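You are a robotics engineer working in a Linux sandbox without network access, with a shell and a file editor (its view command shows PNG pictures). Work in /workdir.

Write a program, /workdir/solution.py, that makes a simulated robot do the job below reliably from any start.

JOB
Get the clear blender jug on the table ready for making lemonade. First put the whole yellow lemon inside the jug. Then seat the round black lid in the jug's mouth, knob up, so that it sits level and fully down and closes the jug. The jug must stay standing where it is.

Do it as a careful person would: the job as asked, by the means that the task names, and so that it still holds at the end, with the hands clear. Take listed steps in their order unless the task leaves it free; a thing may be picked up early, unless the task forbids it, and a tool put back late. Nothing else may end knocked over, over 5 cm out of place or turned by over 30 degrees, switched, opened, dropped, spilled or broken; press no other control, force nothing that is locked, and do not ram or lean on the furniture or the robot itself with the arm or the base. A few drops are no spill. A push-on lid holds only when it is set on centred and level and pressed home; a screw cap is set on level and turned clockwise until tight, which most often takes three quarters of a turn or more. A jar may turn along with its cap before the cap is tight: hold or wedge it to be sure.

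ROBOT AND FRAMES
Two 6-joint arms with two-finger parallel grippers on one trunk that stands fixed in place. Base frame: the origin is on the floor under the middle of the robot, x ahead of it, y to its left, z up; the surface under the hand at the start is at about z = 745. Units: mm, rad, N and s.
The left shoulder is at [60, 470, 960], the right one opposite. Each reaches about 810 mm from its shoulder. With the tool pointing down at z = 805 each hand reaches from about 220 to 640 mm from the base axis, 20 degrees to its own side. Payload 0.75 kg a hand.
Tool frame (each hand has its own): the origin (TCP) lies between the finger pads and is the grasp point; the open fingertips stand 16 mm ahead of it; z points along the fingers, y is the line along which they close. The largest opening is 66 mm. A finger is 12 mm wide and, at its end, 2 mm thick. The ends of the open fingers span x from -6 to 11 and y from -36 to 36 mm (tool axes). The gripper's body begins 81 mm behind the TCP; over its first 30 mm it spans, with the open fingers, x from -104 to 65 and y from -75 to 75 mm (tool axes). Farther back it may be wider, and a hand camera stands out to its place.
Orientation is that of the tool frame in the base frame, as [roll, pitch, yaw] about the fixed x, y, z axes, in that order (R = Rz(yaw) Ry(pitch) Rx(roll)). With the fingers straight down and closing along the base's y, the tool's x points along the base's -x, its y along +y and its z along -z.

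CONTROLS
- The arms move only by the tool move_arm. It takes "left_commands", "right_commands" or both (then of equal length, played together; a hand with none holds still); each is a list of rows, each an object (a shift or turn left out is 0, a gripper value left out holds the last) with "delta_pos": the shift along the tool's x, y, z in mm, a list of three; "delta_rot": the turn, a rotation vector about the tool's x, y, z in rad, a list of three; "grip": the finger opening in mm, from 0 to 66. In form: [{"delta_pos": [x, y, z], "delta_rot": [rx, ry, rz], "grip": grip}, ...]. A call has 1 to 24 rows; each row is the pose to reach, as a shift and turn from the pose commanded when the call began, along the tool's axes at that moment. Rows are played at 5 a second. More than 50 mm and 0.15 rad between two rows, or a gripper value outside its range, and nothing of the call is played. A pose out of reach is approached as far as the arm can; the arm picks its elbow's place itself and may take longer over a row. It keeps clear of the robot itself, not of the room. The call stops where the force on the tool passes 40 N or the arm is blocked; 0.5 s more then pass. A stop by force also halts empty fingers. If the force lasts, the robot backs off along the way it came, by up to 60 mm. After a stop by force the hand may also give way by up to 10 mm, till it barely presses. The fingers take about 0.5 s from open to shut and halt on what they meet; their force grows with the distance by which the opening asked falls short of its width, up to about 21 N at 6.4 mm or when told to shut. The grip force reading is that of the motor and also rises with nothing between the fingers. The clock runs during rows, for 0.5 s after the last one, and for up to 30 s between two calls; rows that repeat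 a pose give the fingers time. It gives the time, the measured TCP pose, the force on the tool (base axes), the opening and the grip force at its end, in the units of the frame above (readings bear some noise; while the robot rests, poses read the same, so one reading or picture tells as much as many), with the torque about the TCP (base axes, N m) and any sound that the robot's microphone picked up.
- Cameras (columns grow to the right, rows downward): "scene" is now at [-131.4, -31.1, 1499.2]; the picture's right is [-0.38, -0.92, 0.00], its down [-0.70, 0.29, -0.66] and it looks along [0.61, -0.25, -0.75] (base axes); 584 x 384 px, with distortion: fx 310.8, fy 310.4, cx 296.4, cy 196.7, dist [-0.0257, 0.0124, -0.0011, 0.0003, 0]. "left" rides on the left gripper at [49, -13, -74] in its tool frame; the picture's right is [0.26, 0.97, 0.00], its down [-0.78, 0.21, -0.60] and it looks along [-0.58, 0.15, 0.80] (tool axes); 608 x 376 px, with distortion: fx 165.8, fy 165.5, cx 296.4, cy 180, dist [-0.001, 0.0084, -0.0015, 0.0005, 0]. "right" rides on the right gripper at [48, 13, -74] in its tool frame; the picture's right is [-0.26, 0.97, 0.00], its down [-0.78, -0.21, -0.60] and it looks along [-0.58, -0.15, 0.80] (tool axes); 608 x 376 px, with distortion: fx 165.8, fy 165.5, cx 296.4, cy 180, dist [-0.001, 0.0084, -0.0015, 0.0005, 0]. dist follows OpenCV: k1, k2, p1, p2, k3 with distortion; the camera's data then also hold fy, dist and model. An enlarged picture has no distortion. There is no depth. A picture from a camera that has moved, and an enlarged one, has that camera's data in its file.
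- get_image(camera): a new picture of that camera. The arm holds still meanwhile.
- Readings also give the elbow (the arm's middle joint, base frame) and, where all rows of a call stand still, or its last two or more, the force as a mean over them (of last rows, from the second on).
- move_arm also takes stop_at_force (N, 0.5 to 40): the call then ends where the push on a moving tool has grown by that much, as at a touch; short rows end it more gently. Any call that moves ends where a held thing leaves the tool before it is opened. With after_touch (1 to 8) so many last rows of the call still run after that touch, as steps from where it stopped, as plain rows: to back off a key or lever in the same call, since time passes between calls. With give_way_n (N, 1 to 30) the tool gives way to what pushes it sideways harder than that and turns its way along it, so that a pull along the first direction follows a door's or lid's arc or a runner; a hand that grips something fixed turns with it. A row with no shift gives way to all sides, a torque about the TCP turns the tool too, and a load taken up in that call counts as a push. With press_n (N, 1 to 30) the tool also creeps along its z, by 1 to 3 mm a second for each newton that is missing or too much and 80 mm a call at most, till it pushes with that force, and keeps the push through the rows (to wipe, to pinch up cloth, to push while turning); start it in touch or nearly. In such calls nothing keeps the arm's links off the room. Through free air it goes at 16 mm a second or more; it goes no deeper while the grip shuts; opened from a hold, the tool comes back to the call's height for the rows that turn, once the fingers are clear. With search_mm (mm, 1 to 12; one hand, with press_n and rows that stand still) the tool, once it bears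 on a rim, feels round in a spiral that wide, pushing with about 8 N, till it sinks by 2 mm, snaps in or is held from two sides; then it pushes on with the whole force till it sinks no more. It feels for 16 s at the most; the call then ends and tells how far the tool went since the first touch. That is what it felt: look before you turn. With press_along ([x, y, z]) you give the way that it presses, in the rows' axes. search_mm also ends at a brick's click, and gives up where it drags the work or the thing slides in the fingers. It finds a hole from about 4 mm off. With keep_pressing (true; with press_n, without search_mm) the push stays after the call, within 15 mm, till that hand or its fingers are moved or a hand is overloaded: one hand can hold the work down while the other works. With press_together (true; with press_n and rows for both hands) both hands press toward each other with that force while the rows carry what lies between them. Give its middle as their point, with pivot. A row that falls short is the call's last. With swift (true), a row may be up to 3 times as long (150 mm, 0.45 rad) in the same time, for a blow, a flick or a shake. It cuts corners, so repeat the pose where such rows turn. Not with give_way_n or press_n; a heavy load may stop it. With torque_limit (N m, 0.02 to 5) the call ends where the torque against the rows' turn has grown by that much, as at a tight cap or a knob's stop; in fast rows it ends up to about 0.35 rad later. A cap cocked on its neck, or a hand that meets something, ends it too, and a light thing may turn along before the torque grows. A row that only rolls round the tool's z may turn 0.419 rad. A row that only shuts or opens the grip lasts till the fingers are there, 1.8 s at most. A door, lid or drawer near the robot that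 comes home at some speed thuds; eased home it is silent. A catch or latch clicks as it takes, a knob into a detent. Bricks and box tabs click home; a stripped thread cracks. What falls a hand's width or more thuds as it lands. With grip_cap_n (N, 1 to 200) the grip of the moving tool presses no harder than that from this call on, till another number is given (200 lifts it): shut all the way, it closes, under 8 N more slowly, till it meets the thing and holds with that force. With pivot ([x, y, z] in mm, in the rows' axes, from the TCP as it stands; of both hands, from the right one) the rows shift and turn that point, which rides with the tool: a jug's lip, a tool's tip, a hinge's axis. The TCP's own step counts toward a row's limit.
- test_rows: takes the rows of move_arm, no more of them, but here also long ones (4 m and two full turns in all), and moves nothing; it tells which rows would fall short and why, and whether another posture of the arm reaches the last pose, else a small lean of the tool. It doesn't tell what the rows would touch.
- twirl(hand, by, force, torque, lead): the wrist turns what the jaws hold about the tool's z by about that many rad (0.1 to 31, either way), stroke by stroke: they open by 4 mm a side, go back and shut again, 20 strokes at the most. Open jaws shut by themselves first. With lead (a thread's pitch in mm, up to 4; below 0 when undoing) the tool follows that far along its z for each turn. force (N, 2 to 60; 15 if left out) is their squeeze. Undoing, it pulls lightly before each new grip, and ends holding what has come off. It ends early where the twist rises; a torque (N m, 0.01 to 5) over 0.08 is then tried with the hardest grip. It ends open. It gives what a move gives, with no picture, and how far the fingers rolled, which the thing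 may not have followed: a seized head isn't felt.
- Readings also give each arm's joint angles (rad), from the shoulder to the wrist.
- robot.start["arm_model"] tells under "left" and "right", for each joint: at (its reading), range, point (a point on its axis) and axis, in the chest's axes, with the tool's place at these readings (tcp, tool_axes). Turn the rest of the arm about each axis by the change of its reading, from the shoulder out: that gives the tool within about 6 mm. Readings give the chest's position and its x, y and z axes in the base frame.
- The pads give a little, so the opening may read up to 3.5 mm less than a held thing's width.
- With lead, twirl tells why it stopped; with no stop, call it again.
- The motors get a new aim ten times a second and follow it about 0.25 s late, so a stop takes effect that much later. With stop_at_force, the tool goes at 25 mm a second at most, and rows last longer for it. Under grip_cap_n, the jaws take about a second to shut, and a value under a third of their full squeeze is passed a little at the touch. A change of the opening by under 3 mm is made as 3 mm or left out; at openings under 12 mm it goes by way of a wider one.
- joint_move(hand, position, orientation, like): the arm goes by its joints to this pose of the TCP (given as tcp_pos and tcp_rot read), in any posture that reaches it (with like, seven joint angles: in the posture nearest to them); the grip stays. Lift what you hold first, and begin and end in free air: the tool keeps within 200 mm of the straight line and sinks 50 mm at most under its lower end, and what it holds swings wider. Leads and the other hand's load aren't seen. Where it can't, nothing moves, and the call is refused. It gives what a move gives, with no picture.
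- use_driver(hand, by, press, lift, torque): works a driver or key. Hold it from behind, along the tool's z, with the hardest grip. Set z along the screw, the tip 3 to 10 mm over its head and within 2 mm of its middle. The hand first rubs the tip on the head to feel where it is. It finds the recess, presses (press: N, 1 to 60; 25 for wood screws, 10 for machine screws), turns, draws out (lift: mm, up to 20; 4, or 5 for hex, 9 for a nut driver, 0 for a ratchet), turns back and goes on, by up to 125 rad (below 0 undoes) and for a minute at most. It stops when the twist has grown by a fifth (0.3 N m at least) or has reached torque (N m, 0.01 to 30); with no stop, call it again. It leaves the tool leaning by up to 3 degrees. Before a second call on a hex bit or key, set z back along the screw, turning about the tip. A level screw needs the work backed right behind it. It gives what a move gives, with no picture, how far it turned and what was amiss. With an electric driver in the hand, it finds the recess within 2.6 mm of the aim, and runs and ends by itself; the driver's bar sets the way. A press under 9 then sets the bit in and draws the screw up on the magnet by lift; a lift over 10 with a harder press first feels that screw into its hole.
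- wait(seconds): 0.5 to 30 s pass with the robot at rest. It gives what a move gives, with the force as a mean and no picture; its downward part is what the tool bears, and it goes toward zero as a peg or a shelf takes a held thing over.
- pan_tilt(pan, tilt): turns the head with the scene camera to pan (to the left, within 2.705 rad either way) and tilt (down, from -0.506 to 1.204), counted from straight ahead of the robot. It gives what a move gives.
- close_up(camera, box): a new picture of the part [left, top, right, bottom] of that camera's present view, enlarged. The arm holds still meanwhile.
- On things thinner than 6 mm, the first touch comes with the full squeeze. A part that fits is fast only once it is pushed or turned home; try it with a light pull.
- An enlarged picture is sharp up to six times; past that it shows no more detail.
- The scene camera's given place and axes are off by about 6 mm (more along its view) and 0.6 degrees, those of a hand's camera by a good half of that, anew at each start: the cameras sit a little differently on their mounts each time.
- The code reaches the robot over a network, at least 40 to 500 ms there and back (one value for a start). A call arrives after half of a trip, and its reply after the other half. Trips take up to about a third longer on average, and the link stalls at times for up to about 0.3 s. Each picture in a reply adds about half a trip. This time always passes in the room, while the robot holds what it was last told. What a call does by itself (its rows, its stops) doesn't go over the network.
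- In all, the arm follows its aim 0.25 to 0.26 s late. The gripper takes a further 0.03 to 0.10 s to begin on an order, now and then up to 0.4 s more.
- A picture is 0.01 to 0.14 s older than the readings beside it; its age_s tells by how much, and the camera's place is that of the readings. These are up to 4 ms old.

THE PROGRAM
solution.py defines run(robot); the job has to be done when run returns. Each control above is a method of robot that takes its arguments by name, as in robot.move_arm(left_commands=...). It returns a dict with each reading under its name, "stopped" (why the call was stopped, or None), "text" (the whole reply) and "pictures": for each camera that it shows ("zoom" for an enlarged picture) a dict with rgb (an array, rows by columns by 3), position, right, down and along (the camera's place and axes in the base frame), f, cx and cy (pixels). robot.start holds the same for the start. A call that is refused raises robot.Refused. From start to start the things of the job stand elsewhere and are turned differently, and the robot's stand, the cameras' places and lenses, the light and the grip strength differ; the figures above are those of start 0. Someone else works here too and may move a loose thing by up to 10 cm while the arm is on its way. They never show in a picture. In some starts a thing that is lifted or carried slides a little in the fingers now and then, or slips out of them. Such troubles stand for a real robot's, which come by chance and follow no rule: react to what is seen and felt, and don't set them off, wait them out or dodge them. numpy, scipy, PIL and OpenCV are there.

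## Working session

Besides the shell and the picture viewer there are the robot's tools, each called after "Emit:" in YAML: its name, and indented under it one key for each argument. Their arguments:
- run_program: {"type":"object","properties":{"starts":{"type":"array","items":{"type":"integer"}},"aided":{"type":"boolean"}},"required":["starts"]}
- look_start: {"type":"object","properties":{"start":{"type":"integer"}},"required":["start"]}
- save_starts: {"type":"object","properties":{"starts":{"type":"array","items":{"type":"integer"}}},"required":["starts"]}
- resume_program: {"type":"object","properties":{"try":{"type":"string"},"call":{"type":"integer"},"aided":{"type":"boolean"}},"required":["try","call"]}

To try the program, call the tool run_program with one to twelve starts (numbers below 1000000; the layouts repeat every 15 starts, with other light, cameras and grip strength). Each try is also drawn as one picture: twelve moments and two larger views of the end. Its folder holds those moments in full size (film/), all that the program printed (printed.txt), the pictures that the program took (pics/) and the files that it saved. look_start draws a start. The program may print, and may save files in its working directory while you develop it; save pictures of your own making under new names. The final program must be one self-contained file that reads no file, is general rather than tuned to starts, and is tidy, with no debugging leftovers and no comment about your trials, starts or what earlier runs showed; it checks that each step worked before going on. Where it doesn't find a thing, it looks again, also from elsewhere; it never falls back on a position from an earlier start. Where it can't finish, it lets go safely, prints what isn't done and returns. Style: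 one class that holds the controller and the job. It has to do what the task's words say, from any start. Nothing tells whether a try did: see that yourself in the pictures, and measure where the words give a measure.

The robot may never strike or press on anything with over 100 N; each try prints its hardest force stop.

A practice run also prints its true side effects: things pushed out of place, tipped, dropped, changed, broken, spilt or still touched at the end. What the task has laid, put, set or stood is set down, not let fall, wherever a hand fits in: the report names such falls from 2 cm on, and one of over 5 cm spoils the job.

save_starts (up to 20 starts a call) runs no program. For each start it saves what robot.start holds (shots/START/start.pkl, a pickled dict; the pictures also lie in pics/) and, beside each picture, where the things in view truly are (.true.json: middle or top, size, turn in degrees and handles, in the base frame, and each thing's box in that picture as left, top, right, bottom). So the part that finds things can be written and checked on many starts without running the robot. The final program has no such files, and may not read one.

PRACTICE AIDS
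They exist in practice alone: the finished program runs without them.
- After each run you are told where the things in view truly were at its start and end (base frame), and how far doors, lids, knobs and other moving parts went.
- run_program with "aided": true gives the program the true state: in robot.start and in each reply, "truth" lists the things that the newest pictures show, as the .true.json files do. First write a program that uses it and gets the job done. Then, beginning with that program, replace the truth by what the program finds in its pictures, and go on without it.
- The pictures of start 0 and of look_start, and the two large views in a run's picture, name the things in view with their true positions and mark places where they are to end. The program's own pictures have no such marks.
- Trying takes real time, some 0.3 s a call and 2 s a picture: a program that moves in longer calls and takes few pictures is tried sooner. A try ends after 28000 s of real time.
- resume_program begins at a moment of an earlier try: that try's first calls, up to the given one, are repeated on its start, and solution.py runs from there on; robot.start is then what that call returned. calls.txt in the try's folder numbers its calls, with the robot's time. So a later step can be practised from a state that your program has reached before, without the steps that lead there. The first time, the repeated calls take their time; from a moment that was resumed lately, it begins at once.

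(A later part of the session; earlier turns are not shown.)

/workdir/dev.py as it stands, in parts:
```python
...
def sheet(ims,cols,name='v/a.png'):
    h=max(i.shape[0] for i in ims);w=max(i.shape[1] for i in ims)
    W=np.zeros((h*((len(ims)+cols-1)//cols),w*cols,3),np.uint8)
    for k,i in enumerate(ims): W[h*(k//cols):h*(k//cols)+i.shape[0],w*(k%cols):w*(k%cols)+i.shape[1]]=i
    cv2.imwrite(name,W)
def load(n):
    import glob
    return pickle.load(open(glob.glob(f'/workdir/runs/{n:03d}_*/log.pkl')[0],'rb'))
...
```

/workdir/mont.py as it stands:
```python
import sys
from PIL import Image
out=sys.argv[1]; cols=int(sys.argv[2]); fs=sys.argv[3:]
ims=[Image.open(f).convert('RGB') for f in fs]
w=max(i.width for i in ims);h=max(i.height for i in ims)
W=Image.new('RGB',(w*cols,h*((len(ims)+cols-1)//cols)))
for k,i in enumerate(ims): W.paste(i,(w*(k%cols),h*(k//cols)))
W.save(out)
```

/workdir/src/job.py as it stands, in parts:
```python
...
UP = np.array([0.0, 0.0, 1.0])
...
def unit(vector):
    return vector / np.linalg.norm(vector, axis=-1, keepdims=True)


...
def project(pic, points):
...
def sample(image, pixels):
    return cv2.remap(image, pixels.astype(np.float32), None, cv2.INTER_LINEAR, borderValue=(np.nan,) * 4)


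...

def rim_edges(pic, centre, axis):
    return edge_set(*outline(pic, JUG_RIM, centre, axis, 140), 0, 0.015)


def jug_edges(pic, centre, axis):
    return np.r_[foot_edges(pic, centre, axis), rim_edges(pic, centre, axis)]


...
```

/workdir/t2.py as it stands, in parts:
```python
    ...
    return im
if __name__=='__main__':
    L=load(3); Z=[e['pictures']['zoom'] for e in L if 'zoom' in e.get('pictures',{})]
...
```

```bash
cd /workdir; cat devjob.py; cat dev.py; cat solution.py; ls runs; ls runs/007_start2 runs/007_start2/pics
```

```text
import sys; sys.path[:0]=['/workdir','/workdir/src']
from dev import Rec, pickle
import job as J
from job import *
np.set_printoptions(suppress=True,linewidth=220,precision=1)
FITS=[]
_fit=J.fit
def fit2(pic,image,model,centre,axis,spread,spans):
    r=_fit(pic,image,model,centre,axis,spread,spans)
    FITS.append(dict(n=len(REC[0].log)-1,pic=pic,model=model.__name__,c0=centre,a0=axis,spread=spread,spans=spans,res=r))
    return r
J.fit=fit2
REC=[None]
def fmt(x):
    if isinstance(x,np.ndarray): return (np.array2string(x,precision=3 if np.abs(x).max()<=1.01 else 1) if x.size<=3 else 'R')
    if isinstance(x,(tuple,list)): return '('+' '.join(fmt(y) for y in x)+')'
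    if isinstance(x,dict): return x.get('camera','pic')
    if isinstance(x,float): return '%.2f'%x
    return '' if callable(x) else str(x)
def trace(cls,names):
    for n in names:
        if not hasattr(cls,n): continue
        def mk(n,f):
            def g(s,*a,**k):
                k0=len(FITS); r=f(s,*a,**k)
                ex=''
                if n.startswith(('measure','mouth_','calib')): ex=' match '+' '.join('%.2f'%x['res'][2] for x in FITS[k0:])
                if n=='calibrate':
                    if k0==len(FITS): return r
                    ex+=fmt(s.mount_error[a[0]][0])
                nm={'measure_lemon':'lemon','measure_lid':'blender lid','measure_jug':'blender jug','close_on':None}.get(n)
                T=REC[0].T.get(nm)
                if T: ex+=f" TRUE {T['centre']} y{T['yaw']} t{T['tilt']}"
                if n in('close_on','withdraw','let_go'): ex+=f" op {s.opening(a[0])} at {s.pose(a[0])[0]}"
                print(f"[{len(REC[0].log)-1}] {n} {fmt(a[:1])} -> {fmt(r)}{ex}")
                return r
            return g
        setattr(cls,n,mk(n,getattr(cls,n)))
_play=LemonadeJob.play
def play(s,hand,poses,**k):
    r=_play(s,hand,poses,**k)
    if not r: print('   STOP',s.state['stopped'][:90],s.pose(hand)[0])
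    if 'heard' in s.state['text']: print('   HEARD',s.state['text'].split('heard')[1][:40].strip())
    return r
LemonadeJob.play=play
trace(LemonadeJob,[n for n in dir(LemonadeJob) if n.startswith(('measure','plan_l','pick_','mouth_'))]+['calibrate','lemon_in_jug','home_in','close_on','withdraw','let_go','lower_lemon','lid_offset','seat_lid','lid_seated','press_lid'])
def wrap(robot,body):
    r=Rec(robot); REC[0]=r
    try: body(LemonadeJob(r),r)
    finally:
        r.save(); pickle.dump(FITS,open('fits.pkl','wb'))
def truth(r,n):
    r.get_image(camera='scene'); t=r.T[n]; return t
def true_mouth(r):
    j=r.T['blender jug']; return np.r_[np.array(j['centre'][:2])-26.5*level(np.radians(j['yaw']))[:2],950]
import numpy as np, cv2, pickle
from scipy.spatial.transform import Rotation as Rot
def project(pic,P):
    P=np.atleast_2d(P)-pic['position']
    x=P@pic['right'];y=P@pic['down'];z=P@pic['along']
    x=x/z;y=y/z
    d=pic.get('dist')
    if d is not None:
        r2=x*x+y*y;k=1+d[0]*r2+d[1]*r2**2+d[4]*r2**3
        x,y=x*k+2*d[2]*x*y+d[3]*(r2+2*x*x),y*k+d[2]*(r2+2*y*y)+2*d[3]*x*y
    return np.c_[pic['cx']+pic['f']*x,pic['cy']+pic.get('fy',pic['f'])*y]
SH={'left':np.array([60,470,960.]),'right':np.array([60,-470,960.])}
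def ori(h,p,tilt,spin=0):
    d=np.array(p)-SH[h]; yaw=np.arctan2(d[1],d[0])
    return Rot.from_euler('ZYZ',[yaw,-np.radians(tilt),np.radians(spin)]).as_matrix()@np.diag([-1.,1,-1])
def reach(h,p,R): return np.linalg.norm(np.array(p)-200*R[:,2]-SH[h])
class C:
    def __init__(s,robot):
        s.r=robot; s.last=robot.start; s.log=[]; s.T={}
        s.note(robot.start,'start')
        s.cmd={h:s.pose(h) for h in('left','right')}
    def note(s,r,tag):
        for t in r.get('truth') or []: s.T[t['name']]=t
        if 'left_tcp_pos' in r: s.last=r
        r=dict(r); r['tag']=tag; r['T']={k:v for k,v in s.T.items()}; r['state']={k:v for k,v in s.last.items() if k not in('pictures','truth','arm_model')}
        s.log.append(r); return r
    def pose(s,h):
        return np.array(s.last[h+'_tcp_pos']),Rot.from_euler('xyz',s.last[h+'_tcp_rot']).as_matrix()
    def go(s,h,p,R,grip=None,step=25,hold=0,**kw):
        p0,R0=s.cmd[h]
        d=R0.T@(np.array(p)-p0); w=Rot.from_matrix(R0.T@R).as_rotvec()
        n=int(max(1,np.ceil(np.linalg.norm(d)/step),np.ceil(np.linalg.norm(w)/.13)))
        rows=[dict(delta_pos=list(d*min(i,n)/n),delta_rot=list(w*min(i,n)/n)) for i in range(1,n+1+hold)]
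        if grip is not None:
            for r in rows: r['grip']=grip
        s.note(s.r.move_arm(**{h+'_commands':rows},**kw),'go')
        s.cmd[h]=(np.array(p,float),R)
        s.show(h,'go')
    def show(s,h,tag):
        p,R=s.cmd[h];q,Q=s.pose(h)
        print(tag,h,np.round(p),'reach',round(reach(h,p,R)),'err',np.round(q-p,1),np.round(np.degrees(Rot.from_matrix(Q@R.T).as_rotvec()),1),'F',s.last[h+'_contact_force'],'op',s.last[h+'_opening'],s.last[h+'_finger_force'],s.last['stopped'],[l for l in s.last['text'].split('\n') if not l.startswith(('left','right','chest','head','clock'))])
    def wait(s,h,t):
        s.note(s.r.wait(seconds=t),'wait'); s.show(h,'wait')
    def img(s,cam,tag=''):
        return s.note(s.r.get_image(camera=cam),tag)['pictures'][cam]
    def zoom(s,cam,box,tag=''):
        return s.note(s.r.close_up(camera=cam,box=[float(b) for b in box]),tag+':'+cam)['pictures']['zoom']
    def zoomat(s,cam,P,rad,tag=''):
        pic=s.img(cam,tag); u=project(pic,P)[0]; w=rad*pic['f']/np.linalg.norm(np.array(P)-pic['position'])
        H,W=pic['rgb'].shape[:2]
        return s.zoom(cam,[max(0,u[0]-w*W/H),max(0,u[1]-w),min(W,u[0]+w*W/H),min(H,u[1]+w)],tag)
    def save(s): pickle.dump(s.log,open('log.pkl','wb'))
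class Kin:
    def __init__(s,m,chest=(0,0,960)):
        s.at=np.array(m['at']);s.pt=np.array(m['point'])+chest;s.ax=np.array(m['axis']);s.tcp=np.array(m['tcp'])+chest;s.R=np.array(m['tool_axes']).T
        s.J=[0,1,3,4,5,6]
    def fk(s,q):
        R=np.eye(3);t=np.zeros(3);P=[];A=[]
        for j,a in zip(s.J,q):
            P.append(R@s.pt[j]+t);A.append(R@s.ax[j])
            r=Rot.from_rotvec(s.ax[j]/np.linalg.norm(s.ax[j])*(a-s.at[j])).as_matrix()
            t=t+R@(s.pt[j]-r@s.pt[j]);R=R@r
        return R@s.tcp+t,R@s.R,np.array(P),np.array(A)
    def ik(s,p,R,q):
        q=np.array(q,float)
        for _ in range(30):
            t,Q,P,A=s.fk(q)
            e=np.r_[p-t,Rot.from_matrix(R@Q.T).as_rotvec()*200]
            J=np.r_[np.cross(A,t-P).T,A.T*200]
            q+=np.linalg.solve(J.T@J+np.eye(6),J.T@e)
            if np.linalg.norm(e)<.01:break
        return q
class Rec:
    """robot proxy that logs all replies"""
    def __init__(s,robot):
        s.r=robot; s.start=robot.start; s.Refused=robot.Refused; s.log=[]; s.T={}; s.tag='start'; s.state=robot.start; s.note('start',{},robot.start)
    def note(s,name,kw,r):
        for t in r.get('truth') or []: s.T[t['name']]=t
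        if 'left_tcp_pos' in r: s.state=r
        e=dict(r); e.update(call=name,kw=kw,tag=s.tag,n=len(s.log),T={k:v for k,v in s.T.items() if 'key' not in k},state={k:v for k,v in s.state.items() if k not in('pictures','truth','arm_model','text')}); e.pop('truth',None)
        s.log.append(e)
    def __getattr__(s,name):
        f=getattr(s.r,name)
        def g(**kw):
            r=f(**kw); s.note(name,kw,r); return r
        return g
    def save(s): pickle.dump(s.log,open('log.pkl','wb'))
    def zoomat(s,cam,P,rad,tag=''):
        s.tag=tag
        pic=s.get_image(camera=cam)['pictures'][cam]; u=project(pic,P)[0]; w=rad*pic['f']/np.linalg.norm(np.array(P)-pic['position'])
        H,W=pic['rgb'].shape[:2]
        return s.close_up(camera=cam,box=[float(b) for b in (max(0,u[0]-w*W/H),max(0,u[1]-w),min(W,u[0]+w*W/H),min(H,u[1]+w))])['pictures']['zoom']
def draw(pic,d,k=1.5,gam=.8):
    im=cv2.resize((255*(pic['rgb'][:,:,::-1]/255.)**gam).astype(np.uint8),None,fx=k,fy=k,interpolation=cv2.INTER_CUBIC)
    for dd in (d if isinstance(d,list) else [d]):
        for p,n,o,f,g,r in zip(dd['pixels'],dd['normals'],dd['offsets'],dd['found'],dd['good'],dd['rest']):
            q=(p+n*(o-r)+.5)*k-.5
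            cv2.circle(im,(int(q[0]*16),int(q[1]*16)),20,(0,255,0) if g else (0,0,255) if f else (255,0,0),-1,cv2.LINE_AA,4)
    return im
def sheet(ims,cols,name='v/a.png'):
    h=max(i.shape[0] for i in ims);w=max(i.shape[1] for i in ims)
    W=np.zeros((h*((len(ims)+cols-1)//cols),w*cols,3),np.uint8)
    for k,i in enumerate(ims): W[h*(k//cols):h*(k//cols)+i.shape[0],w*(k%cols):w*(k%cols)+i.shape[1]]=i
    cv2.imwrite(name,W)
def load(n):
    import glob
    return pickle.load(open(glob.glob(f'/workdir/runs/{n:03d}_*/log.pkl')[0],'rb'))
def tcp(e,h): return np.array(e['state'][h+'_tcp_pos']),Rot.from_euler('xyz',e['state'][h+'_tcp_rot']).as_matrix()
np.set_printoptions(suppress=True,linewidth=200,precision=2)
import sys; sys.path[:0]=['/workdir']
from devjob import *
def run(robot): wrap(robot,body)
def body(c,r):
    c.put_lemon_in()
    for i in range(4):
        h=c.pick_lid()
        if h: break
    p0,R0=c.picked_at[h]; tilt=np.arccos(-R0[2,2])
    R=turn(UP*(c.heading(h,c.mouth)-np.arctan2(R0[1,2],R0[0,2])))@R0
    M=true_mouth(r); print('mouth',M,c.mouth,c.head_error)
    p=c.lid_grasp(c.mouth-c.head_error+UP*45,R)[0]; c.move(h,(p,R))
    def rel():
        t=truth(r,'blender lid'); j=r.T['blender jug']
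        print('  lid rel',np.array(t['handles'][0])-M,'tilt',t['tilt'],t['foot_top_z'],'jug',true_mouth(r)-M,j['tilt'],'tcp',c.pose(h)[0],'F',r.state[h+'_contact_force'],c.opening(h)); return np.array(t['handles'][0])-M
    def look():
        pic=c.picture('scene'); c.measure_lid(pic,c.mouth+d-11*UP); c.measure_jug(pic,c.mouth)
    d=rel(); look()
    o='left'; u=unit((c.mouth-c.shoulder[o])*[1,1,0])
    c.move(o,(c.mouth+10*UP-u*230,leaning(c.heading(o,c.mouth),.6))); c.move(o,(c.mouth-30*UP-u*130,leaning(c.heading(o,c.mouth),.7)))
    r.zoomat(o,c.mouth+20*UP,85,'obs')
    c.move(o,(c.mouth+10*UP-u*230,leaning(c.heading(o,c.mouth),.6))); c.park(o)
    for off in ([0,0],[0,4],[0,7],[-4,0],[-7,0],[0,0]):
        for k in range(2):
            p=c.pose(h)[0]+np.r_[off,40]-d; c.reach_pose(h,(p,R)); d=rel()
        look()
        print('DOWN',off)
        c.move(h,(c.pose(h)[0]-UP*26,R),step=5,learn=0); d=rel(); look()
        if off==[0,0] and k==1 and 'seen' in locals(): break
        seen=1
        c.move(h,(p,R),step=8); d=rel()
    c.grip(h,66); d=rel(); c.withdraw(h,30); c.park(h); d=rel(); look()
002_start0
003_start0
004_start0
005_start2
006_start3
007_start2
runs/007_start2:
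calls.txt
film
film.png
fits.pkl
log.pkl
pics
printed.txt
solution.py

runs/007_start2/pics:
000_left.json
000_left.png
000_right.json
000_right.png
000_scene.json
000_scene.png
005_scene.json
005_scene.png
006_zoom.json
006_zoom.png
007_scene.json
007_scene.png
008_scene.json
008_scene.png
009_zoom.json
009_zoom.png
013_left.json
013_left.png
014_zoom.json
014_zoom.png
015_zoom.json
015_zoom.png
017_left.json
017_left.png
018_zoom.json
018_zoom.png
021_left.json
021_left.png
022_zoom.json
022_zoom.png
024_left.json
024_left.png
025_zoom.json
025_zoom.png
028_left.json
028_left.png
029_zoom.json
029_zoom.png
031_left.json
031_left.png
032_zoom.json
032_zoom.png
038_left.json
038_left.png
039_zoom.json
039_zoom.png
041_left.json
041_left.png
042_zoom.json
042_zoom.png
051_scene.json
051_scene.png
052_zoom.json
052_zoom.png
053_scene.json
053_scene.png
054_scene.json
054_scene.png
055_zoom.json
055_zoom.png
059_right.json
059_right.png
060_zoom.json
060_zoom.png
061_zoom.json
061_zoom.png
063_right.json
063_right.png
064_zoom.json
064_zoom.png
067_right.json
067_right.png
068_zoom.json
068_zoom.png
071_right.json
071_right.png
072_zoom.json
072_zoom.png
075_right.json
075_right.png
076_zoom.json
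076_zoom.png
078_right.json
078_right.png
079_zoom.json
079_zoom.png
084_scene.json
084_scene.png
085_scene.json
085_scene.png
086_zoom.json
086_zoom.png
087_zoom.json
087_zoom.png
091_left.json
091_left.png
092_zoom.json
092_zoom.png
099_scene.json
099_scene.png
101_scene.json
101_scene.png
102_scene.json
102_scene.png
103_zoom.json
103_zoom.png
104_zoom.json
104_zoom.png
106_scene.json
106_scene.png
107_scene.json
107_scene.png
108_zoom.json
108_zoom.png
109_zoom.json
109_zoom.png
111_scene.json
111_scene.png
114_scene.json
114_scene.png
116_scene.json
116_scene.png
117_scene.json
117_scene.png
118_zoom.json
118_zoom.png
119_zoom.json
119_zoom.png
121_scene.json
121_scene.png
122_scene.json
122_scene.png
123_zoom.json
123_zoom.png
124_zoom.json
124_zoom.png
126_scene.json
126_scene.png
128_scene.json
128_scene.png
130_scene.json
130_scene.png
131_scene.json
131_scene.png
132_zoom.json
132_zoom.png
133_zoom.json
133_zoom.png
135_scene.json
135_scene.png
136_scene.json
136_scene.png
137_zoom.json
137_zoom.png
138_zoom.json
138_zoom.png
140_scene.json
140_scene.png
144_scene.json
144_scene.png
146_scene.json
146_scene.png
147_scene.json
147_scene.png
148_zoom.json
148_zoom.png
149_zoom.json
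149_zoom.png
151_scene.json
151_scene.png
152_scene.json
152_scene.png
153_zoom.json
153_zoom.png
154_zoom.json
154_zoom.png
156_scene.json
156_scene.png
159_scene.json
159_scene.png
163_scene.json
163_scene.png
164_scene.json
164_scene.png
165_zoom.json
165_zoom.png
166_zoom.json
166_zoom.png
168_scene.json
168_scene.png
169_scene.json
169_scene.png
170_zoom.json
170_zoom.png
171_zoom.json
171_zoom.png
173_scene.json
173_scene.png
176_scene.json
176_scene.png
178_scene.json
178_scene.png
179_scene.json
179_scene.png
180_zoom.json
180_zoom.png
181_zoom.json
181_zoom.png
183_scene.json
183_scene.png
184_scene.json
184_scene.png
185_zoom.json
185_zoom.png
186_zoom.json
186_zoom.png
188_scene.json
188_scene.png
191_scene.json
191_scene.png
192_scene.json
192_scene.png
193_zoom.json
193_zoom.png
194_zoom.json
194_zoom.png
```

```bash
cd /workdir; sed -n 312,516p src/job.py
```

```text
        self.shoulder_way = {hand: 0.0 for hand in HANDS}
        self.mount_error = {hand: (np.zeros(3), 0.0) for hand in HANDS}
        self.head_view = None
        self.mouth, self.jug_axis, self.handle = None, UP, 0.0
        self.head_error = np.zeros(3)
        self.picked_at = {}

    # Kinematics

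    def pose(self, hand):
        angles = self.state[hand + "_tcp_rot"]
        return np.array(self.state[hand + "_tcp_pos"]), Rotation.from_euler("xyz", angles).as_matrix()

    def wrist(self, hand, pos, rot):
        """The wrist's place, from the shoulder."""
        return pos - self.links[hand][2] * rot[:, 2] - self.shoulder[hand]

    def span(self, hand, pos, rot):
        return np.linalg.norm(self.wrist(hand, pos, rot))

    def heading(self, hand, pos):
        return np.arctan2(pos[1] - self.shoulder[hand][1], pos[0] - self.shoulder[hand][0])

    def joints_for(self, hand, pos, rot):
        upper, fore, _ = self.links[hand]
        wrist = self.wrist(hand, pos, rot)
        waist, out, span = np.arctan2(wrist[1], wrist[0]), np.hypot(*wrist[:2]), np.linalg.norm(wrist)
        lift = np.arctan2(wrist[2], out) + np.arccos(min(1.0, (upper**2 + span**2 - fore**2) / (2 * upper * span)))
        slope = np.arctan2(wrist[2] - upper * np.sin(lift), out - upper * np.cos(lift))
        local = Rotation.from_euler("ZY", [waist, -slope]).as_matrix().T @ rot @ TOOL_ON_FOREARM.T
        return np.r_[waist, -lift, lift - slope, Rotation.from_matrix(local).as_euler("XYX")]

    def pose_for(self, hand, joints):
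        upper, fore, tool = self.links[hand]
        first = Rotation.from_euler("ZY", joints[:2]).as_matrix()
        second = first @ turn([0.0, joints[2], 0.0])
        rot = second @ Rotation.from_euler("XYX", joints[3:]).as_matrix() @ TOOL_ON_FOREARM
        return self.shoulder[hand] + upper * first[:, 0] + fore * second[:, 0] + tool * rot[:, 2], rot

    def reachable(self, hand, pos, rot):
        if self.span(hand, pos, rot) > REACH + 1:
            return False
        joints = self.joints_for(hand, pos, rot)
        return joints[2] < 2.8 and abs(joints[3]) < 1.5 and 0.3 < joints[4] < 2.05 and abs(joints[5]) < 2.7

    def drawn_in(self, hand, pos, rot, reach=REACH):
        """The pose, shifted toward the shoulder as far as the arm's reach demands."""
        wrist = self.wrist(hand, pos, rot)
        out = np.hypot(*wrist[:2])
        excess = max(0.0, out - np.sqrt(max(reach**2 - wrist[2] ** 2, 0.0)))
        return pos - excess / out * wrist * [1, 1, 0], rot

    def above(self, hand, pos, rot):
        return self.drawn_in(hand, np.r_[pos[:2], max(pos[2], TRAVEL_HEIGHT)], rot)

    # Motion

    def steps(self, hand, start, end, step):
        """Poses on a straight line, with the tool turning the way its joints allow."""
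        first, last = self.joints_for(hand, *start), self.joints_for(hand, *end)
        swing = max(np.abs(last - first)[3:].max(), np.linalg.norm(rotvec(start[1].T @ end[1])))
        count = int(max(np.linalg.norm(end[0] - start[0]) / step, swing / 0.11)) + 1
        return [(start[0] + share * (end[0] - start[0]), self.pose_for(hand, first + share * (last - first))[1])
                for share in np.arange(1, count) / count] + [end]

    def play(self, hand, poses, grip=None, **options):
        """Command the poses as they are. False if the robot stopped on the way."""
        for first in range(0, len(poses), 24):
            pos, rot = self.command[hand]
            part = poses[first:first + 24]
            rows = [{"delta_pos": (rot.T @ (p - pos)).tolist(), "delta_rot": rotvec(rot.T @ r).tolist()} for p, r in part]
            if grip is not None:
                rows = [dict(row, grip=grip) for row in rows]
            self.state = self.robot.move_arm(**{hand + "_commands": rows}, **options)
            self.command[hand] = part[-1]
            if self.state["stopped"]:
                self.command[hand] = self.pose(hand)
                self.joint_bias[hand], self.shoulder_way[hand] = np.zeros(6), 0.0
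                return False
        return True

    def move(self, hand, *goals, step=25.0, learn=0.6):
        """Go through the goals, allowing for the shoulder's sag and friction and for each joint's last lag."""
        here = self.pose(hand)
        shoulder, commands = self.joints_for(hand, *here)[1], [self.command[hand]]
        for goal in goals:
            for pose in self.steps(hand, here, goal, step):
                pose = self.drawn_in(hand, *pose, reach=REACH + 9)
                joints = self.joints_for(hand, *pose)
                if abs(joints[1] - shoulder) > 0.003:
                    self.shoulder_way[hand], shoulder = np.sign(joints[1] - shoulder), joints[1]
                lever = np.hypot(*self.wrist(hand, *pose)[:2])
                aim = joints - self.joint_bias[hand]
                aim[1] += 0.013 - 5e-5 * lever + self.shoulder_way[hand] * (0.004 + 2.3e-5 * lever)
                commands += self.steps(hand, commands[-1], self.pose_for(hand, aim), 45.0)
            here = goal
        if not self.play(hand, commands[1:] + commands[-1:] * 2):
            return False
        lag = self.joints_for(hand, *self.pose(hand)) - joints
        self.joint_bias[hand] = np.clip(self.joint_bias[hand] + learn * lag, -0.03, 0.03)
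        return True

    def reach_pose(self, hand, goal, within=1.5):
        """Go to a nearby pose slowly, and correct until the readings agree."""
        for _ in range(6):
            if not self.move(hand, goal, step=9.0):
                return False
            if np.linalg.norm(self.pose(hand)[0] - goal[0]) < within:
                break
        return True

    def grip(self, hand, opening):
        self.play(hand, [self.command[hand]] * 4, grip=opening)

    def opening(self, hand):
        return self.state[hand + "_opening"]

    def rise(self, hand):
        return self.move(hand, self.above(hand, *self.pose(hand)))

    def park(self, hand):
        home = np.array([330.0, 450.0 if hand == "left" else -450.0, TABLE + 400.0])
        if np.linalg.norm(self.pose(hand)[0] - home) > 30:
            self.move(hand, self.above(hand, *self.pose(hand)), (home, leaning(0.0, 0.0)), step=35.0)

    # Planning

    def spheres(self, hand, pos, rot):
        """Spheres that enclose the hand and the forearm."""
        upper_arm = Rotation.from_euler("ZY", self.joints_for(hand, pos, rot)[:2]).apply([self.links[hand][0], 0, 0])
        forearm = self.shoulder[hand] + np.linspace(upper_arm, self.wrist(hand, pos, rot), 9)
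        return np.r_[np.c_[pos + HAND_SPHERES[:, :3] @ rot.T, HAND_SPHERES[:, 3]], np.c_[forearm, np.full(9, 40.0)]]

    def gap(self, hand, pos, rot):
        """The arm's distance from the jug, its handle and the robot's own stand."""
        spheres = self.spheres(hand, pos, rot)
        local = spheres[:, :3] - self.mouth
        wall = np.hypot(np.hypot(*local[:, :2].T) - JUG_RADIUS + 3, np.maximum(local[:, 2], 0)) - 3
        bar = np.outer(JUG_HANDLE[:, 0], level(self.handle)) + np.outer(JUG_HANDLE[:, 1], UP)
        handle = np.linalg.norm(local[:, None] - bar, axis=2).min(axis=1) - 14
        stand = np.hypot(np.maximum(spheres[:, 0] - STAND_EDGE, 0), np.maximum(spheres[:, 2] - STAND_TOP, 0)) + 15
        return (np.minimum.reduce([wall, handle, stand]) - spheres[:, 3]).min()

    def approach(self, hand, pos, rot):
        """The way down to a grasp: from the height of travel, then along the fingers."""
        near = pos - 70 * rot[:, 2]
        top = self.above(hand, near, rot)[0]
        return [(p, rot) for p in (top, (top + near) / 2, near, pos - 45 * rot[:, 2], pos - 22 * rot[:, 2], pos)]

    def approach_gap(self, hand, pos, rot):
        way = self.approach(hand, pos, rot)
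        if not all(self.reachable(hand, *way[i]) for i in (5, 2, 0)):
            return -np.inf
        return min(self.gap(hand, p, rot) for p in [*np.linspace(way[0][0], way[2][0], 7), way[3][0], way[4][0], pos])

    @staticmethod
    def lemon_grasp(centre, axis, pointing, closing):
        """The pose that holds the lemon across its axis, with the fingertips clear of the table."""
        y = unit(np.cross(pointing, axis))
        y = y * np.sign(y @ closing)
        rot = np.c_[np.cross(y, pointing), y, pointing]
        lowest = 16 * pointing[2] - 36 * abs(y[2]) - 6 * abs(rot[2, 0])
        return centre - rot @ PAD - max(0.0, (lowest + LEMON_RADIUS - 6) / pointing[2]) * pointing, rot

    @staticmethod
    def lid_grasp(centre, rot):
        """The pose that holds the knob, with the fingertips down at its foot."""
        pos = centre - rot @ [3.5, 0.0, 12.0]
        return np.r_[pos[:2], centre[2] + KNOB_FOOT - (rot @ [8.0, 0.0, 16.3])[2]], rot

    def plan_release(self, hand):
        """The cost, the tool's turn and the depth under the rim for letting go as deep in the jug as the hand fits."""
        plans = []
        for tilt in np.radians(np.arange(0, 41, 5)):
            rot = leaning(self.heading(hand, self.mouth), tilt)
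            if self.reachable(hand, self.mouth + 62 * UP, rot):
                depth = -20
                while depth < 60 and self.gap(hand, self.mouth - (depth + 3) * UP - rot @ PAD, rot) > 8:
                    depth += 3
                plans.append((12 * tilt - depth, rot, depth))
        return min(plans, key=lambda plan: plan[0], default=None)

    def plan_lemon(self, centre, axis):
        plans = []
        for hand in HANDS:
            release = self.plan_release(hand)
            for tilt in np.radians(np.arange(0, 51, 5) if release else []):
                for heading in np.radians(np.arange(0, 360, 20 if tilt else 360)):
                    pointing = leaning(heading, tilt)[:, 2]
                    for side in (1, -1):
                        pos, rot = self.lemon_grasp(centre, axis, pointing, side * np.cross(pointing, axis))
                        short = (centre - pos) @ pointing
                        gap = self.approach_gap(hand, pos, rot) if short < 10 else -np.inf
                        if gap > 5:
                            cost = (30 * tilt + 30 * abs(rot[2, 1]) + short + 2 * max(0, 35 - gap) + release[0]
                                    + 0.4 * max(0, self.span(hand, pos, rot) - 565)
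                                    + 2 * abs(self.joints_for(hand, pos, rot)[5]))
                            plans.append((cost, hand, rot))
        if not plans:
            raise RuntimeError("no hand can take the lemon where it lies")
        return min(plans, key=lambda plan: plan[0])[1:]

    def plan_lid(self, centre):
        plans = []
        for hand in HANDS:
```

```bash
cd /workdir; cat runs/007_start2/printed.txt | cut -c1-230
```

```text
[5] measure_jug (scene) -> ([368.5 -52.4 947.4] [ 0.014 -0.01   1.   ] 3.67) match 0.84 0.68 TRUE [331.0, -71.0, 848.0] y-148.0 t0
[6] lemon_in_jug (scene) -> False
[8] measure_lemon (scene) -> ([500.  162.1 772.9] [ 0.277  0.961 -0.   ]) match 0.24 0.61 0.60 0.60 TRUE [484.0, 148.0, 773.0] y91.0 t0
[8] plan_lemon ([500.  162.1 772.9]) -> (left R)
[12] calibrate (left) -> left match 0.92[ 1.4 -1.8 -2.4]
[13] measure_lemon (left) -> ([474.8 147.6 782. ] [-0.021  1.    -0.003]) match 0.69 TRUE [484.0, 148.0, 773.0] y91.0 t0
[16] measure_lemon (left) -> ([475.4 150.2 779.9] [ 0.01   1.    -0.003]) match 0.62 TRUE [484.0, 148.0, 773.0] y91.0 t0
[19] measure_lemon (left) -> ([478.9 154.6 779. ] [ 0.02   0.999 -0.026]) match 0.79 TRUE [484.0, 148.0, 773.0] y91.0 t0
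[22] measure_lemon (left) -> ([480.9 155.9 777.8] [-0.013  0.999 -0.04 ]) match 0.82 TRUE [484.0, 148.0, 773.0] y91.0 t0
[25] measure_lemon (left) -> ([482.3 156.4 776.5] [-0.003  0.999 -0.034]) match 0.90 TRUE [484.0, 148.0, 773.0] y91.0 t0
[28] measure_lemon (left) -> ([483.3 157.4 776. ] [-0.021  1.    -0.012]) match 0.96 TRUE [484.0, 148.0, 773.0] y91.0 t0
[28] home_in (left) -> True
[29] close_on (left) -> True op 52.3 at [483.  154.2 778.5]
[30] withdraw (left) -> True op 52.3 at [ 484.7  160.4 1023.1]
[30] pick_lemon () -> left
[33] mouth_below (left) -> [346.9 -56.  953. ] match 0.80
[36] mouth_below (left) -> [348.2 -53.8 952.6] match 0.87
   HEARD : thud
[39] lower_lemon (left) -> True
[41] withdraw (left) -> True op 66.0 at [ 347.1  -54.6 1033.4]
[41] let_go (left) -> None op 66.0 at [ 347.1  -54.6 1033.4]
[44] measure_jug (scene) -> ([368.4 -52.5 947.6] [ 0.013 -0.008  1.   ] 3.67) match 0.60 0.66 TRUE [331.0, -71.0, 848.0] y-148.0 t0
[45] lemon_in_jug (scene) -> True
[47] measure_lid (scene) -> ([ 594.8 -147.8  772.3] [-0.022 -0.009  1.   ]) match 0.83 TRUE [584.0, -157.0, 764.0] y-89.0 t0
[47] plan_lid ([ 594.8 -147.8  772.3]) -> (right R)
[51] calibrate (right) -> right match 0.96[ 1.  -1.8 -0.7]
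[52] measure_lid (right) -> ([ 578.5 -164.7  773.4] [-0.004  0.022  1.   ]) match 0.99 TRUE [584.0, -157.0, 764.0] y-89.0 t0
[55] measure_lid (right) -> ([ 579.3 -163.1  772. ] [-0.001  0.023  1.   ]) match 0.98 TRUE [584.0, -157.0, 764.0] y-89.0 t0
[58] measure_lid (right) -> ([ 580.2 -161.4  771.2] [0.006 0.024 1.   ]) match 0.97 TRUE [584.0, -157.0, 764.0] y-89.0 t0
[62] measure_lid (right) -> ([ 580.5 -160.6  770.9] [0.001 0.023 1.   ]) match 0.95 TRUE [584.0, -157.0, 764.0] y-89.0 t0
[65] measure_lid (right) -> ([ 580.9 -160.1  770.8] [0.004 0.022 1.   ]) match 0.99 TRUE [584.0, -157.0, 764.0] y-89.0 t0
[68] measure_lid (right) -> ([ 581.1 -159.8  770.6] [0.006 0.022 1.   ]) match 0.99 TRUE [584.0, -157.0, 764.0] y-89.0 t0
[68] home_in (right) -> True
[69] close_on (right) -> True op 50.6 at [ 581.2 -158.7  795.5]
[70] withdraw (right) -> True op 50.6 at [ 565.4 -170.3 1028.5]
[70] pick_lid () -> right
mouth [353.5 -57.  950. ] [368.4 -52.5 947.6] [13.8 11.4  1.4]
  lid rel [ 5.5 -3.  47. ] tilt 0 [963.0, 1004.0] jug [0. 0. 0.] 0 tcp [ 357.5  -64.3 1014.9] F [13.4, 19.2, 4.0] 50.6
[74] measure_lid (scene) -> ([367.  -53.8 989.1] [-0.025 -0.006  1.   ]) match 0.99 TRUE [359.0, -60.0, 983.0] y-64.0 t0
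[75] measure_jug (scene) -> ([367.3 -52.2 949. ] [ 0.013 -0.006  1.   ] 3.67) match 0.62 0.57 TRUE [331.0, -71.0, 848.0] y-148.0 t0
  lid rel [-3.5  1.  43. ] tilt 0 [959.0, 999.0] jug [0. 0. 0.] 0 tcp [ 349.5  -60.7 1010.8] F [1.2, 2.5, 6.0] 50.6
  lid rel [-0.5 -1.  39. ] tilt 0 [956.0, 995.0] jug [0. 0. 0.] 0 tcp [ 352.   -62.  1006.8] F [-3.3, -3.6, 2.3] 50.6
[89] measure_lid (scene) -> ([361.4 -51.6 981. ] [-0.017 -0.007  1.   ]) match 0.98 TRUE [353.0, -58.0, 975.0] y-64.0 t0
[90] measure_jug (scene) -> ([367.2 -52.5 945.5] [-0.    -0.007  1.   ] 3.67) match 0.60 0.56 TRUE [331.0, -71.0, 848.0] y-148.0 t0
DOWN [0, 0]
  lid rel [ 1.5  2.  21. ] tilt 0 [937.0, 978.0] jug [0. 0. 0.] 0 tcp [354.1 -59.8 988.7] F [4.6, 7.0, 16.7] 50.6
[94] measure_lid (scene) -> ([363.7 -49.1 963.3] [-0.017 -0.003  1.   ]) match 0.98 TRUE [355.0, -55.0, 957.0] y-64.0 t0
[95] measure_jug (scene) -> ([366.3 -50.3 946.9] [-0.002  0.003  1.   ] 3.72) match 0.62 0.57 TRUE [331.0, -71.0, 848.0] y-148.0 t0
  lid rel [-0.5 -0.  34. ] tilt 1 [950.0, 992.0] jug [0. 0. 0.] 0 tcp [ 352.4  -61.9 1001.8] F [-1.5, -2.1, -9.5] 50.6
  lid rel [ 0.5  3.  40. ] tilt 1 [955.0, 997.0] jug [0. 0. 0.] 0 tcp [ 353.5  -58.6 1007.6] F [-9.5, -16.7, -6.4] 50.6
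  lid rel [ 0.5  4.  40. ] tilt 0 [956.0, 997.0] jug [0. 0. 0.] 0 tcp [ 353.2  -57.5 1007.7] F [-3.5, -6.9, -0.1] 50.6
[104] measure_lid (scene) -> ([362.7 -47.  982.2] [-0.013 -0.003  1.   ]) match 0.95 TRUE [354.0, -53.0, 976.0] y-64.0 t0
[105] measure_jug (scene) -> ([368.7 -51.2 946.9] [ 0.012 -0.002  1.   ] 3.72) match 0.59 0.53 TRUE [331.0, -71.0, 848.0] y-148.0 t0
DOWN [0, 4]
  lid rel [ 3.5  8.  28. ] tilt 8 [931.0, 999.0] jug [1. 1. 0.] 1 tcp [356.1 -53.9 995.4] F [6.9, 8.0, 18.2] 50.9
[109] measure_lid (scene) -> ([366.9 -41.6 971. ] [-0.095 -0.131  0.987]) match 0.95 TRUE [358.0, -47.0, 965.0] y-63.0 t8
[110] measure_jug (scene) -> ([368.1 -49.4 949.8] [0.017 0.006 1.   ] 3.72) match 0.59 0.56 TRUE [332.0, -70.0, 848.0] y-148.0 t1
  lid rel [ 1.5  4.  39. ] tilt 8 [944.0, 1009.0] jug [0. 0. 0.] 0 tcp [ 353.5  -58.  1007.1] F [-10.8, -14.2, -7.1] 50.9
  lid rel [-0.5  6.  41. ] tilt 8 [945.0, 1011.0] jug [0. 0. 0.] 0 tcp [ 352.1  -55.6 1008.7] F [-10.0, -17.2, -7.3] 50.9
  lid rel [-0.5  7.  40. ] tilt 7 [944.0, 1009.0] jug [0. 0. 0.] 0 tcp [ 352.2  -54.8 1007.1] F [-10.1, -15.4, -6.6] 50.9
[118] measure_lid (scene) -> ([362.6 -42.6 982.4] [-0.083 -0.119  0.989]) match 0.99 TRUE [354.0, -48.0, 977.0] y-63.0 t7
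[119] measure_jug (scene) -> ([367.3 -51.8 949.3] [ 0.012 -0.005  1.   ] 3.67) match 0.56 0.53 TRUE [331.0, -71.0, 848.0] y-148.0 t0
DOWN [0, 7]
  lid rel [ 2.5 11.  29. ] tilt 11 [927.0, 1005.0] jug [0. 1. 0.] 1 tcp [354.7 -50.5 995.5] F [3.8, 4.4, 16.4] 50.9
[123] measure_lid (scene) -> None match 0.50 TRUE [356.0, -43.0, 966.0] y-62.0 t11
[124] measure_jug (scene) -> ([367.8 -48.4 949.5] [0.014 0.009 1.   ] 3.72) match 0.60 0.55 TRUE [331.0, -70.0, 848.0] y-148.0 t1
  lid rel [-0.5  8.  40. ] tilt 10 [940.0, 1014.0] jug [0. 0. 0.] 0 tcp [ 352.2  -53.6 1006.3] F [-10.1, -14.5, -7.7] 50.9
  lid rel [-4.5 -0.  40. ] tilt 10 [939.0, 1013.0] jug [0. 0. 0.] 0 tcp [ 348.5  -61.8 1006.1] F [12.0, 18.1, 3.0] 50.9
  lid rel [-3.5 -1.  40. ] tilt 10 [939.0, 1013.0] jug [0. 0. 0.] 0 tcp [ 349.3  -62.7 1006.1] F [9.4, 15.1, 1.4] 50.9
[134] measure_lid (scene) -> ([361.3 -50.6 979. ] [-0.057 -0.158  0.986]) match 0.73 TRUE [351.0, -56.0, 976.0] y-62.0 t10
[135] measure_jug (scene) -> ([367.  -52.  949.7] [ 0.012 -0.007  1.   ] 3.67) match 0.63 0.52 TRUE [331.0, -71.0, 848.0] y-148.0 t0
DOWN [-4, 0]
  lid rel [-2.5 -0.  22. ] tilt 1 [937.0, 981.0] jug [0. 0. 0.] 0 tcp [349.9 -61.8 988.4] F [0.9, 2.3, 8.1] 50.9
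[139] measure_lid (scene) -> ([359.4 -51.3 964.5] [-0.001 -0.02   1.   ]) match 0.96 TRUE [350.0, -57.0, 959.0] y-63.0 t1
[140] measure_jug (scene) -> ([367.1 -50.3 943.6] [-0.009 -0.     1.   ] 3.72) match 0.56 0.48 TRUE [331.0, -71.0, 848.0] y-148.0 t0
  lid rel [-3.5 -2.  38. ] tilt 2 [952.0, 996.0] jug [0. 0. 0.] 0 tcp [ 349.4  -63.5 1003.8] F [-8.3, -12.8, -8.4] 50.9
  lid rel [-6.5 -0.  41. ] tilt 1 [956.0, 999.0] jug [0. 0. 0.] 0 tcp [ 346.1  -60.9 1006.9] F [8.6, 12.8, -0.1] 50.9
  lid rel [-7.5 -0.  41. ] tilt 2 [955.0, 999.0] jug [0. 0. 0.] 0 tcp [ 344.9  -61.6 1006.6] F [-1.2, -1.8, -7.3] 50.9
[151] measure_lid (scene) -> ([354.1 -51.5 983.2] [ 0.008 -0.009  1.   ]) match 0.96 TRUE [345.0, -57.0, 978.0] y-63.0 t1
[152] measure_jug (scene) -> ([366.5 -51.4 950.4] [ 0.012 -0.004  1.   ] 3.67) match 0.60 0.52 TRUE [331.0, -71.0, 848.0] y-148.0 t0
DOWN [-7, 0]
  lid rel [-6.5  4.  28. ] tilt 5 [937.0, 993.0] jug [-1.  1.  0.] 1 tcp [346.5 -57.6 992.8] F [3.8, 3.4, 13.2] 51.1
[156] measure_lid (scene) -> ([355.  -46.9 970.9] [ 0.058 -0.051  0.997]) match 0.96 TRUE [346.0, -53.0, 965.0] y-63.0 t5
[157] measure_jug (scene) -> ([364.4 -51.9 949.9] [-0.001 -0.008  1.   ] 3.67) match 0.60 0.58 TRUE [330.0, -70.0, 848.0] y-148.0 t1
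  lid rel [-7.5 -0.  39. ] tilt 5 [948.0, 1003.0] jug [0. 0. 0.] 0 tcp [ 345.4  -61.5 1003.6] F [-8.5, -13.4, -8.2] 51.1
  lid rel [-0.5 -1.  41. ] tilt 5 [950.0, 1005.0] jug [0. 0. 0.] 0 tcp [ 352.2  -61.4 1005.3] F [-7.6, -10.8, -4.3] 51.1
  lid rel [-0.5 -0.  40. ] tilt 5 [949.0, 1004.0] jug [0. 0. 0.] 0 tcp [ 352.5  -61.1 1004.8] F [-11.1, -14.3, -5.4] 51.1
[166] measure_lid (scene) -> ([361.1 -50.8 982.4] [ 0.053 -0.041  0.998]) match 0.97 TRUE [352.0, -57.0, 977.0] y-62.0 t5
[167] measure_jug (scene) -> ([366.6 -51.  950.2] [ 0.012 -0.003  1.   ] 3.67) match 0.60 0.52 TRUE [331.0, -71.0, 848.0] y-148.0 t0
DOWN [0, 0]
  lid rel [ 1.5  2.  23. ] tilt 2 [936.0, 983.0] jug [1. 0. 0.] 0 tcp [354.6 -58.9 987. ] F [3.2, 4.8, 11.9] 51.1
[171] measure_lid (scene) -> ([363.7 -48.5 965.8] [ 0.016 -0.026  1.   ]) match 0.97 TRUE [355.0, -54.0, 960.0] y-62.0 t2
[172] measure_jug (scene) -> ([366.8 -51.  949.6] [ 0.01  -0.003  1.   ] 3.67) match 0.58 0.56 TRUE [332.0, -71.0, 848.0] y-148.0 t0
  lid rel [ 0.5  2.  21. ] tilt 0 [938.0, 977.0] jug [0. 0. 0.] 0 tcp [354.6 -58.7 986.7] F [4.6, 5.1, 3.8] 66.0
[175] withdraw (right) -> True op 66.0 at [ 350.   -65.7 1027.3]
  lid rel [ 0.5  2.  21. ] tilt 0 [938.0, 977.0] jug [0. 0. 0.] 0 tcp [ 330.  -451.1 1142.6] F [-8.2, 1.1, -10.4] 66.0
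[179] measure_lid (scene) -> ([362.5 -49.3 963.2] [-0.02  -0.007  1.   ]) match 0.96 TRUE [354.0, -55.0, 957.0] y-61.0 t0
[180] measure_jug (scene) -> ([365.3 -50.3 946.6] [-0.008 -0.001  1.   ] 3.72) match 0.62 0.51 TRUE [331.0, -71.0, 848.0] y-148.0 t0
```

View /workdir/runs/007_start2/pics/092_zoom.png

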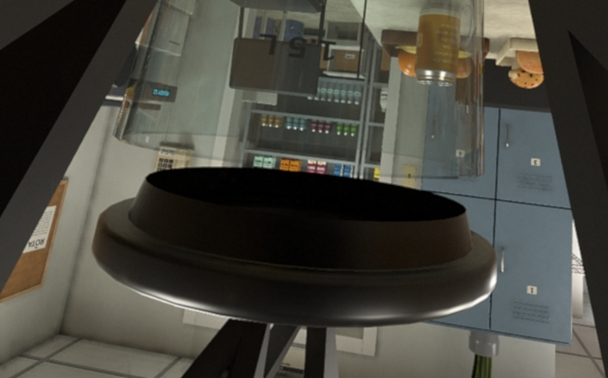

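```bash
cd /workdir; P=runs/007_start2/pics; python mont.py v/a.png 2 $P/006_zoom.png $P/042_zoom.png $P/103_zoom.png $P/193_zoom.png; python - <<'E'
import json,glob
for s in range(0,20,1):
    t=json.load(open(glob.glob(f'shots/{s}/pics/*scene.true.json')[0]))
    t=t if isinstance(t,list) else t.get('things',t)
    print(s,[(x['name'],x.get('size')) for x in t if x['name'] in('lemon','blender jug','blender lid')])
E
```

```text
0 [('lemon', [84.0, 58.0, 57.0]), ('blender jug', [190.0, 136.0, 205.0]), ('blender lid', [148.0, 144.0, 39.0])]
1 [('lemon', [84.0, 58.0, 57.0]), ('blender jug', [190.0, 136.0, 205.0]), ('blender lid', [148.0, 144.0, 39.0])]
2 [('lemon', [84.0, 58.0, 57.0]), ('blender jug', [190.0, 136.0, 205.0]), ('blender lid', [148.0, 144.0, 39.0])]
3 [('lemon', [84.0, 58.0, 57.0]), ('blender jug', [190.0, 136.0, 205.0]), ('blender lid', [148.0, 144.0, 39.0])]
4 [('lemon', [84.0, 58.0, 57.0]), ('blender jug', [190.0, 136.0, 205.0]), ('blender lid', [148.0, 144.0, 39.0])]
5 [('lemon', [84.0, 58.0, 57.0]), ('blender jug', [190.0, 136.0, 205.0]), ('blender lid', [148.0, 144.0, 39.0])]
6 [('lemon', [84.0, 58.0, 57.0]), ('blender jug', [190.0, 136.0, 205.0]), ('blender lid', [148.0, 144.0, 39.0])]
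7 [('lemon', [84.0, 58.0, 57.0]), ('blender jug', [190.0, 136.0, 205.0]), ('blender lid', [148.0, 144.0, 39.0])]
8 [('lemon', [84.0, 58.0, 57.0]), ('blender jug', [190.0, 136.0, 205.0]), ('blender lid', [148.0, 144.0, 39.0])]
9 [('lemon', [84.0, 58.0, 57.0]), ('blender jug', [190.0, 136.0, 205.0]), ('blender lid', [148.0, 144.0, 39.0])]
10 [('lemon', [84.0, 58.0, 57.0]), ('blender jug', [190.0, 136.0, 205.0]), ('blender lid', [148.0, 144.0, 39.0])]
11 [('lemon', [84.0, 58.0, 57.0]), ('blender jug', [190.0, 136.0, 205.0]), ('blender lid', [148.0, 144.0, 39.0])]
12 [('lemon', [84.0, 58.0, 57.0]), ('blender jug', [190.0, 136.0, 205.0]), ('blender lid', [148.0, 144.0, 39.0])]
13 [('lemon', [84.0, 58.0, 57.0]), ('blender jug', [190.0, 136.0, 205.0]), ('blender lid', [148.0, 144.0, 39.0])]
14 [('lemon', [84.0, 58.0, 57.0]), ('blender jug', [190.0, 136.0, 205.0]), ('blender lid', [148.0, 144.0, 39.0])]
15 [('lemon', [84.0, 58.0, 57.0]), ('blender jug', [190.0, 136.0, 205.0]), ('blender lid', [148.0, 144.0, 39.0])]
16 [('lemon', [84.0, 58.0, 57.0]), ('blender jug', [190.0, 136.0, 205.0]), ('blender lid', [148.0, 144.0, 39.0])]
17 [('lemon', [84.0, 58.0, 57.0]), ('blender jug', [190.0, 136.0, 205.0]), ('blender lid', [148.0, 144.0, 39.0])]
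18 [('lemon', [84.0, 58.0, 57.0]), ('blender jug', [190.0, 136.0, 205.0]), ('blender lid', [148.0, 144.0, 39.0])]
19 [('lemon', [84.0, 58.0, 57.0]), ('blender jug', [190.0, 136.0, 205.0]), ('blender lid', [148.0, 144.0, 39.0])]
```

View /workdir/v/a.png

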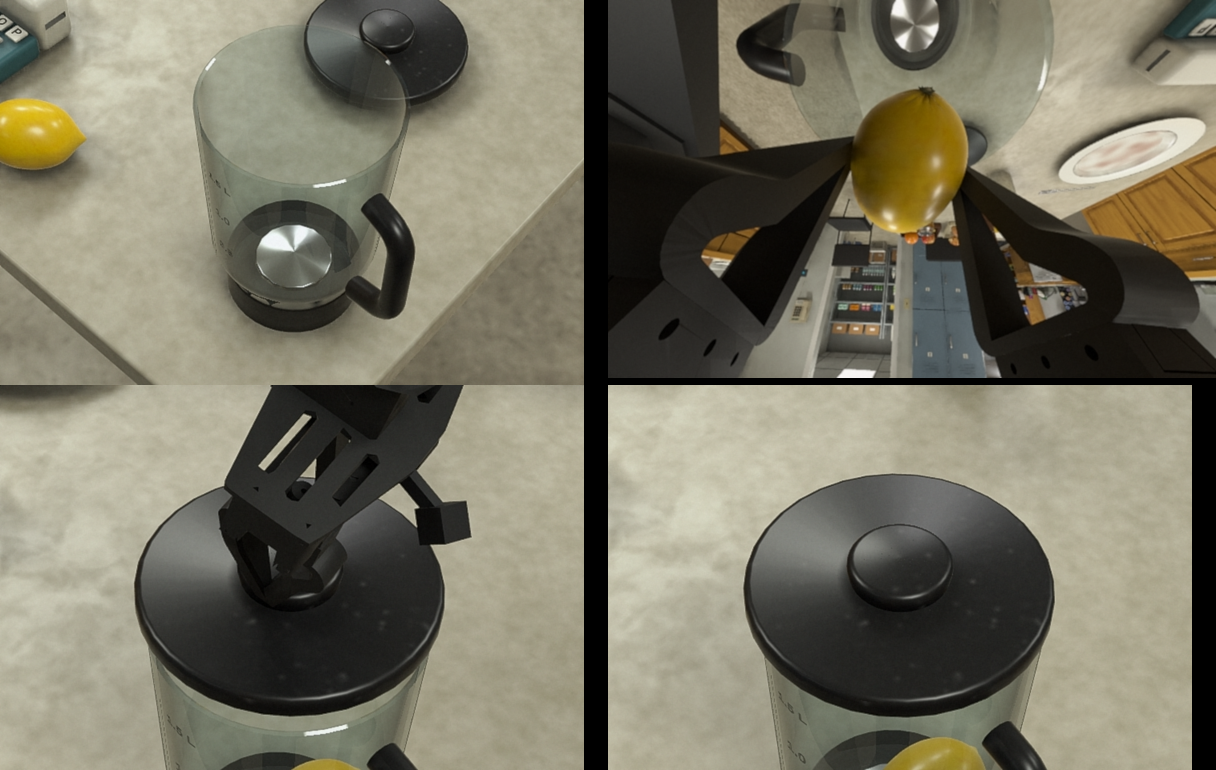

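```bash
cd /workdir; cat > u1.py <<'E'
import sys; sys.path[:0]=['src']
from dev import load,pickle,sheet
from job import *
F=pickle.load(open('runs/007_start2/fits.pkl','rb'))
def unwrap(pic,c,axis=UP,r0=58,r1=78,k=12):
    a=np.radians(np.arange(0,360,.3)); r=np.arange(r1,r0,-1/k)
    e1=unit(np.cross([0,1,0],axis)); e2=np.cross(axis,e1)
    P=c+r[:,None,None]*(np.cos(a)[None,:,None]*e1+np.sin(a)[None,:,None]*e2)
    im=np.nan_to_num(sample(pic['rgb'].astype(np.float32),project(pic,P)))
    m=np.median(im[im>5]); im=np.clip((im-m)*3+128,0,255).astype(np.uint8)[...,::-1].copy()
    for rr in (60,65,70,75):
        y=int((r1-rr)*k); im[y,::12]=(0,0,255); cv2.putText(im,str(rr),(0,y),0,.4,(0,0,255))
    return im
if __name__=='__main__':
    ims=[]
    for f in F:
        if f['model']=='jug_edges' and f['n'] in(5,44): ims.append(unwrap(f['pic'],np.array([362,-51.3,953.6]),unit(np.array([-.02,-.007,1]))))
        if f['model']=='rim_edges': ims.append(unwrap(f['pic'],f['res'][0],f['res'][1]))
    sheet(ims,1)
E
python u1.py
```

```text
(no output)
```

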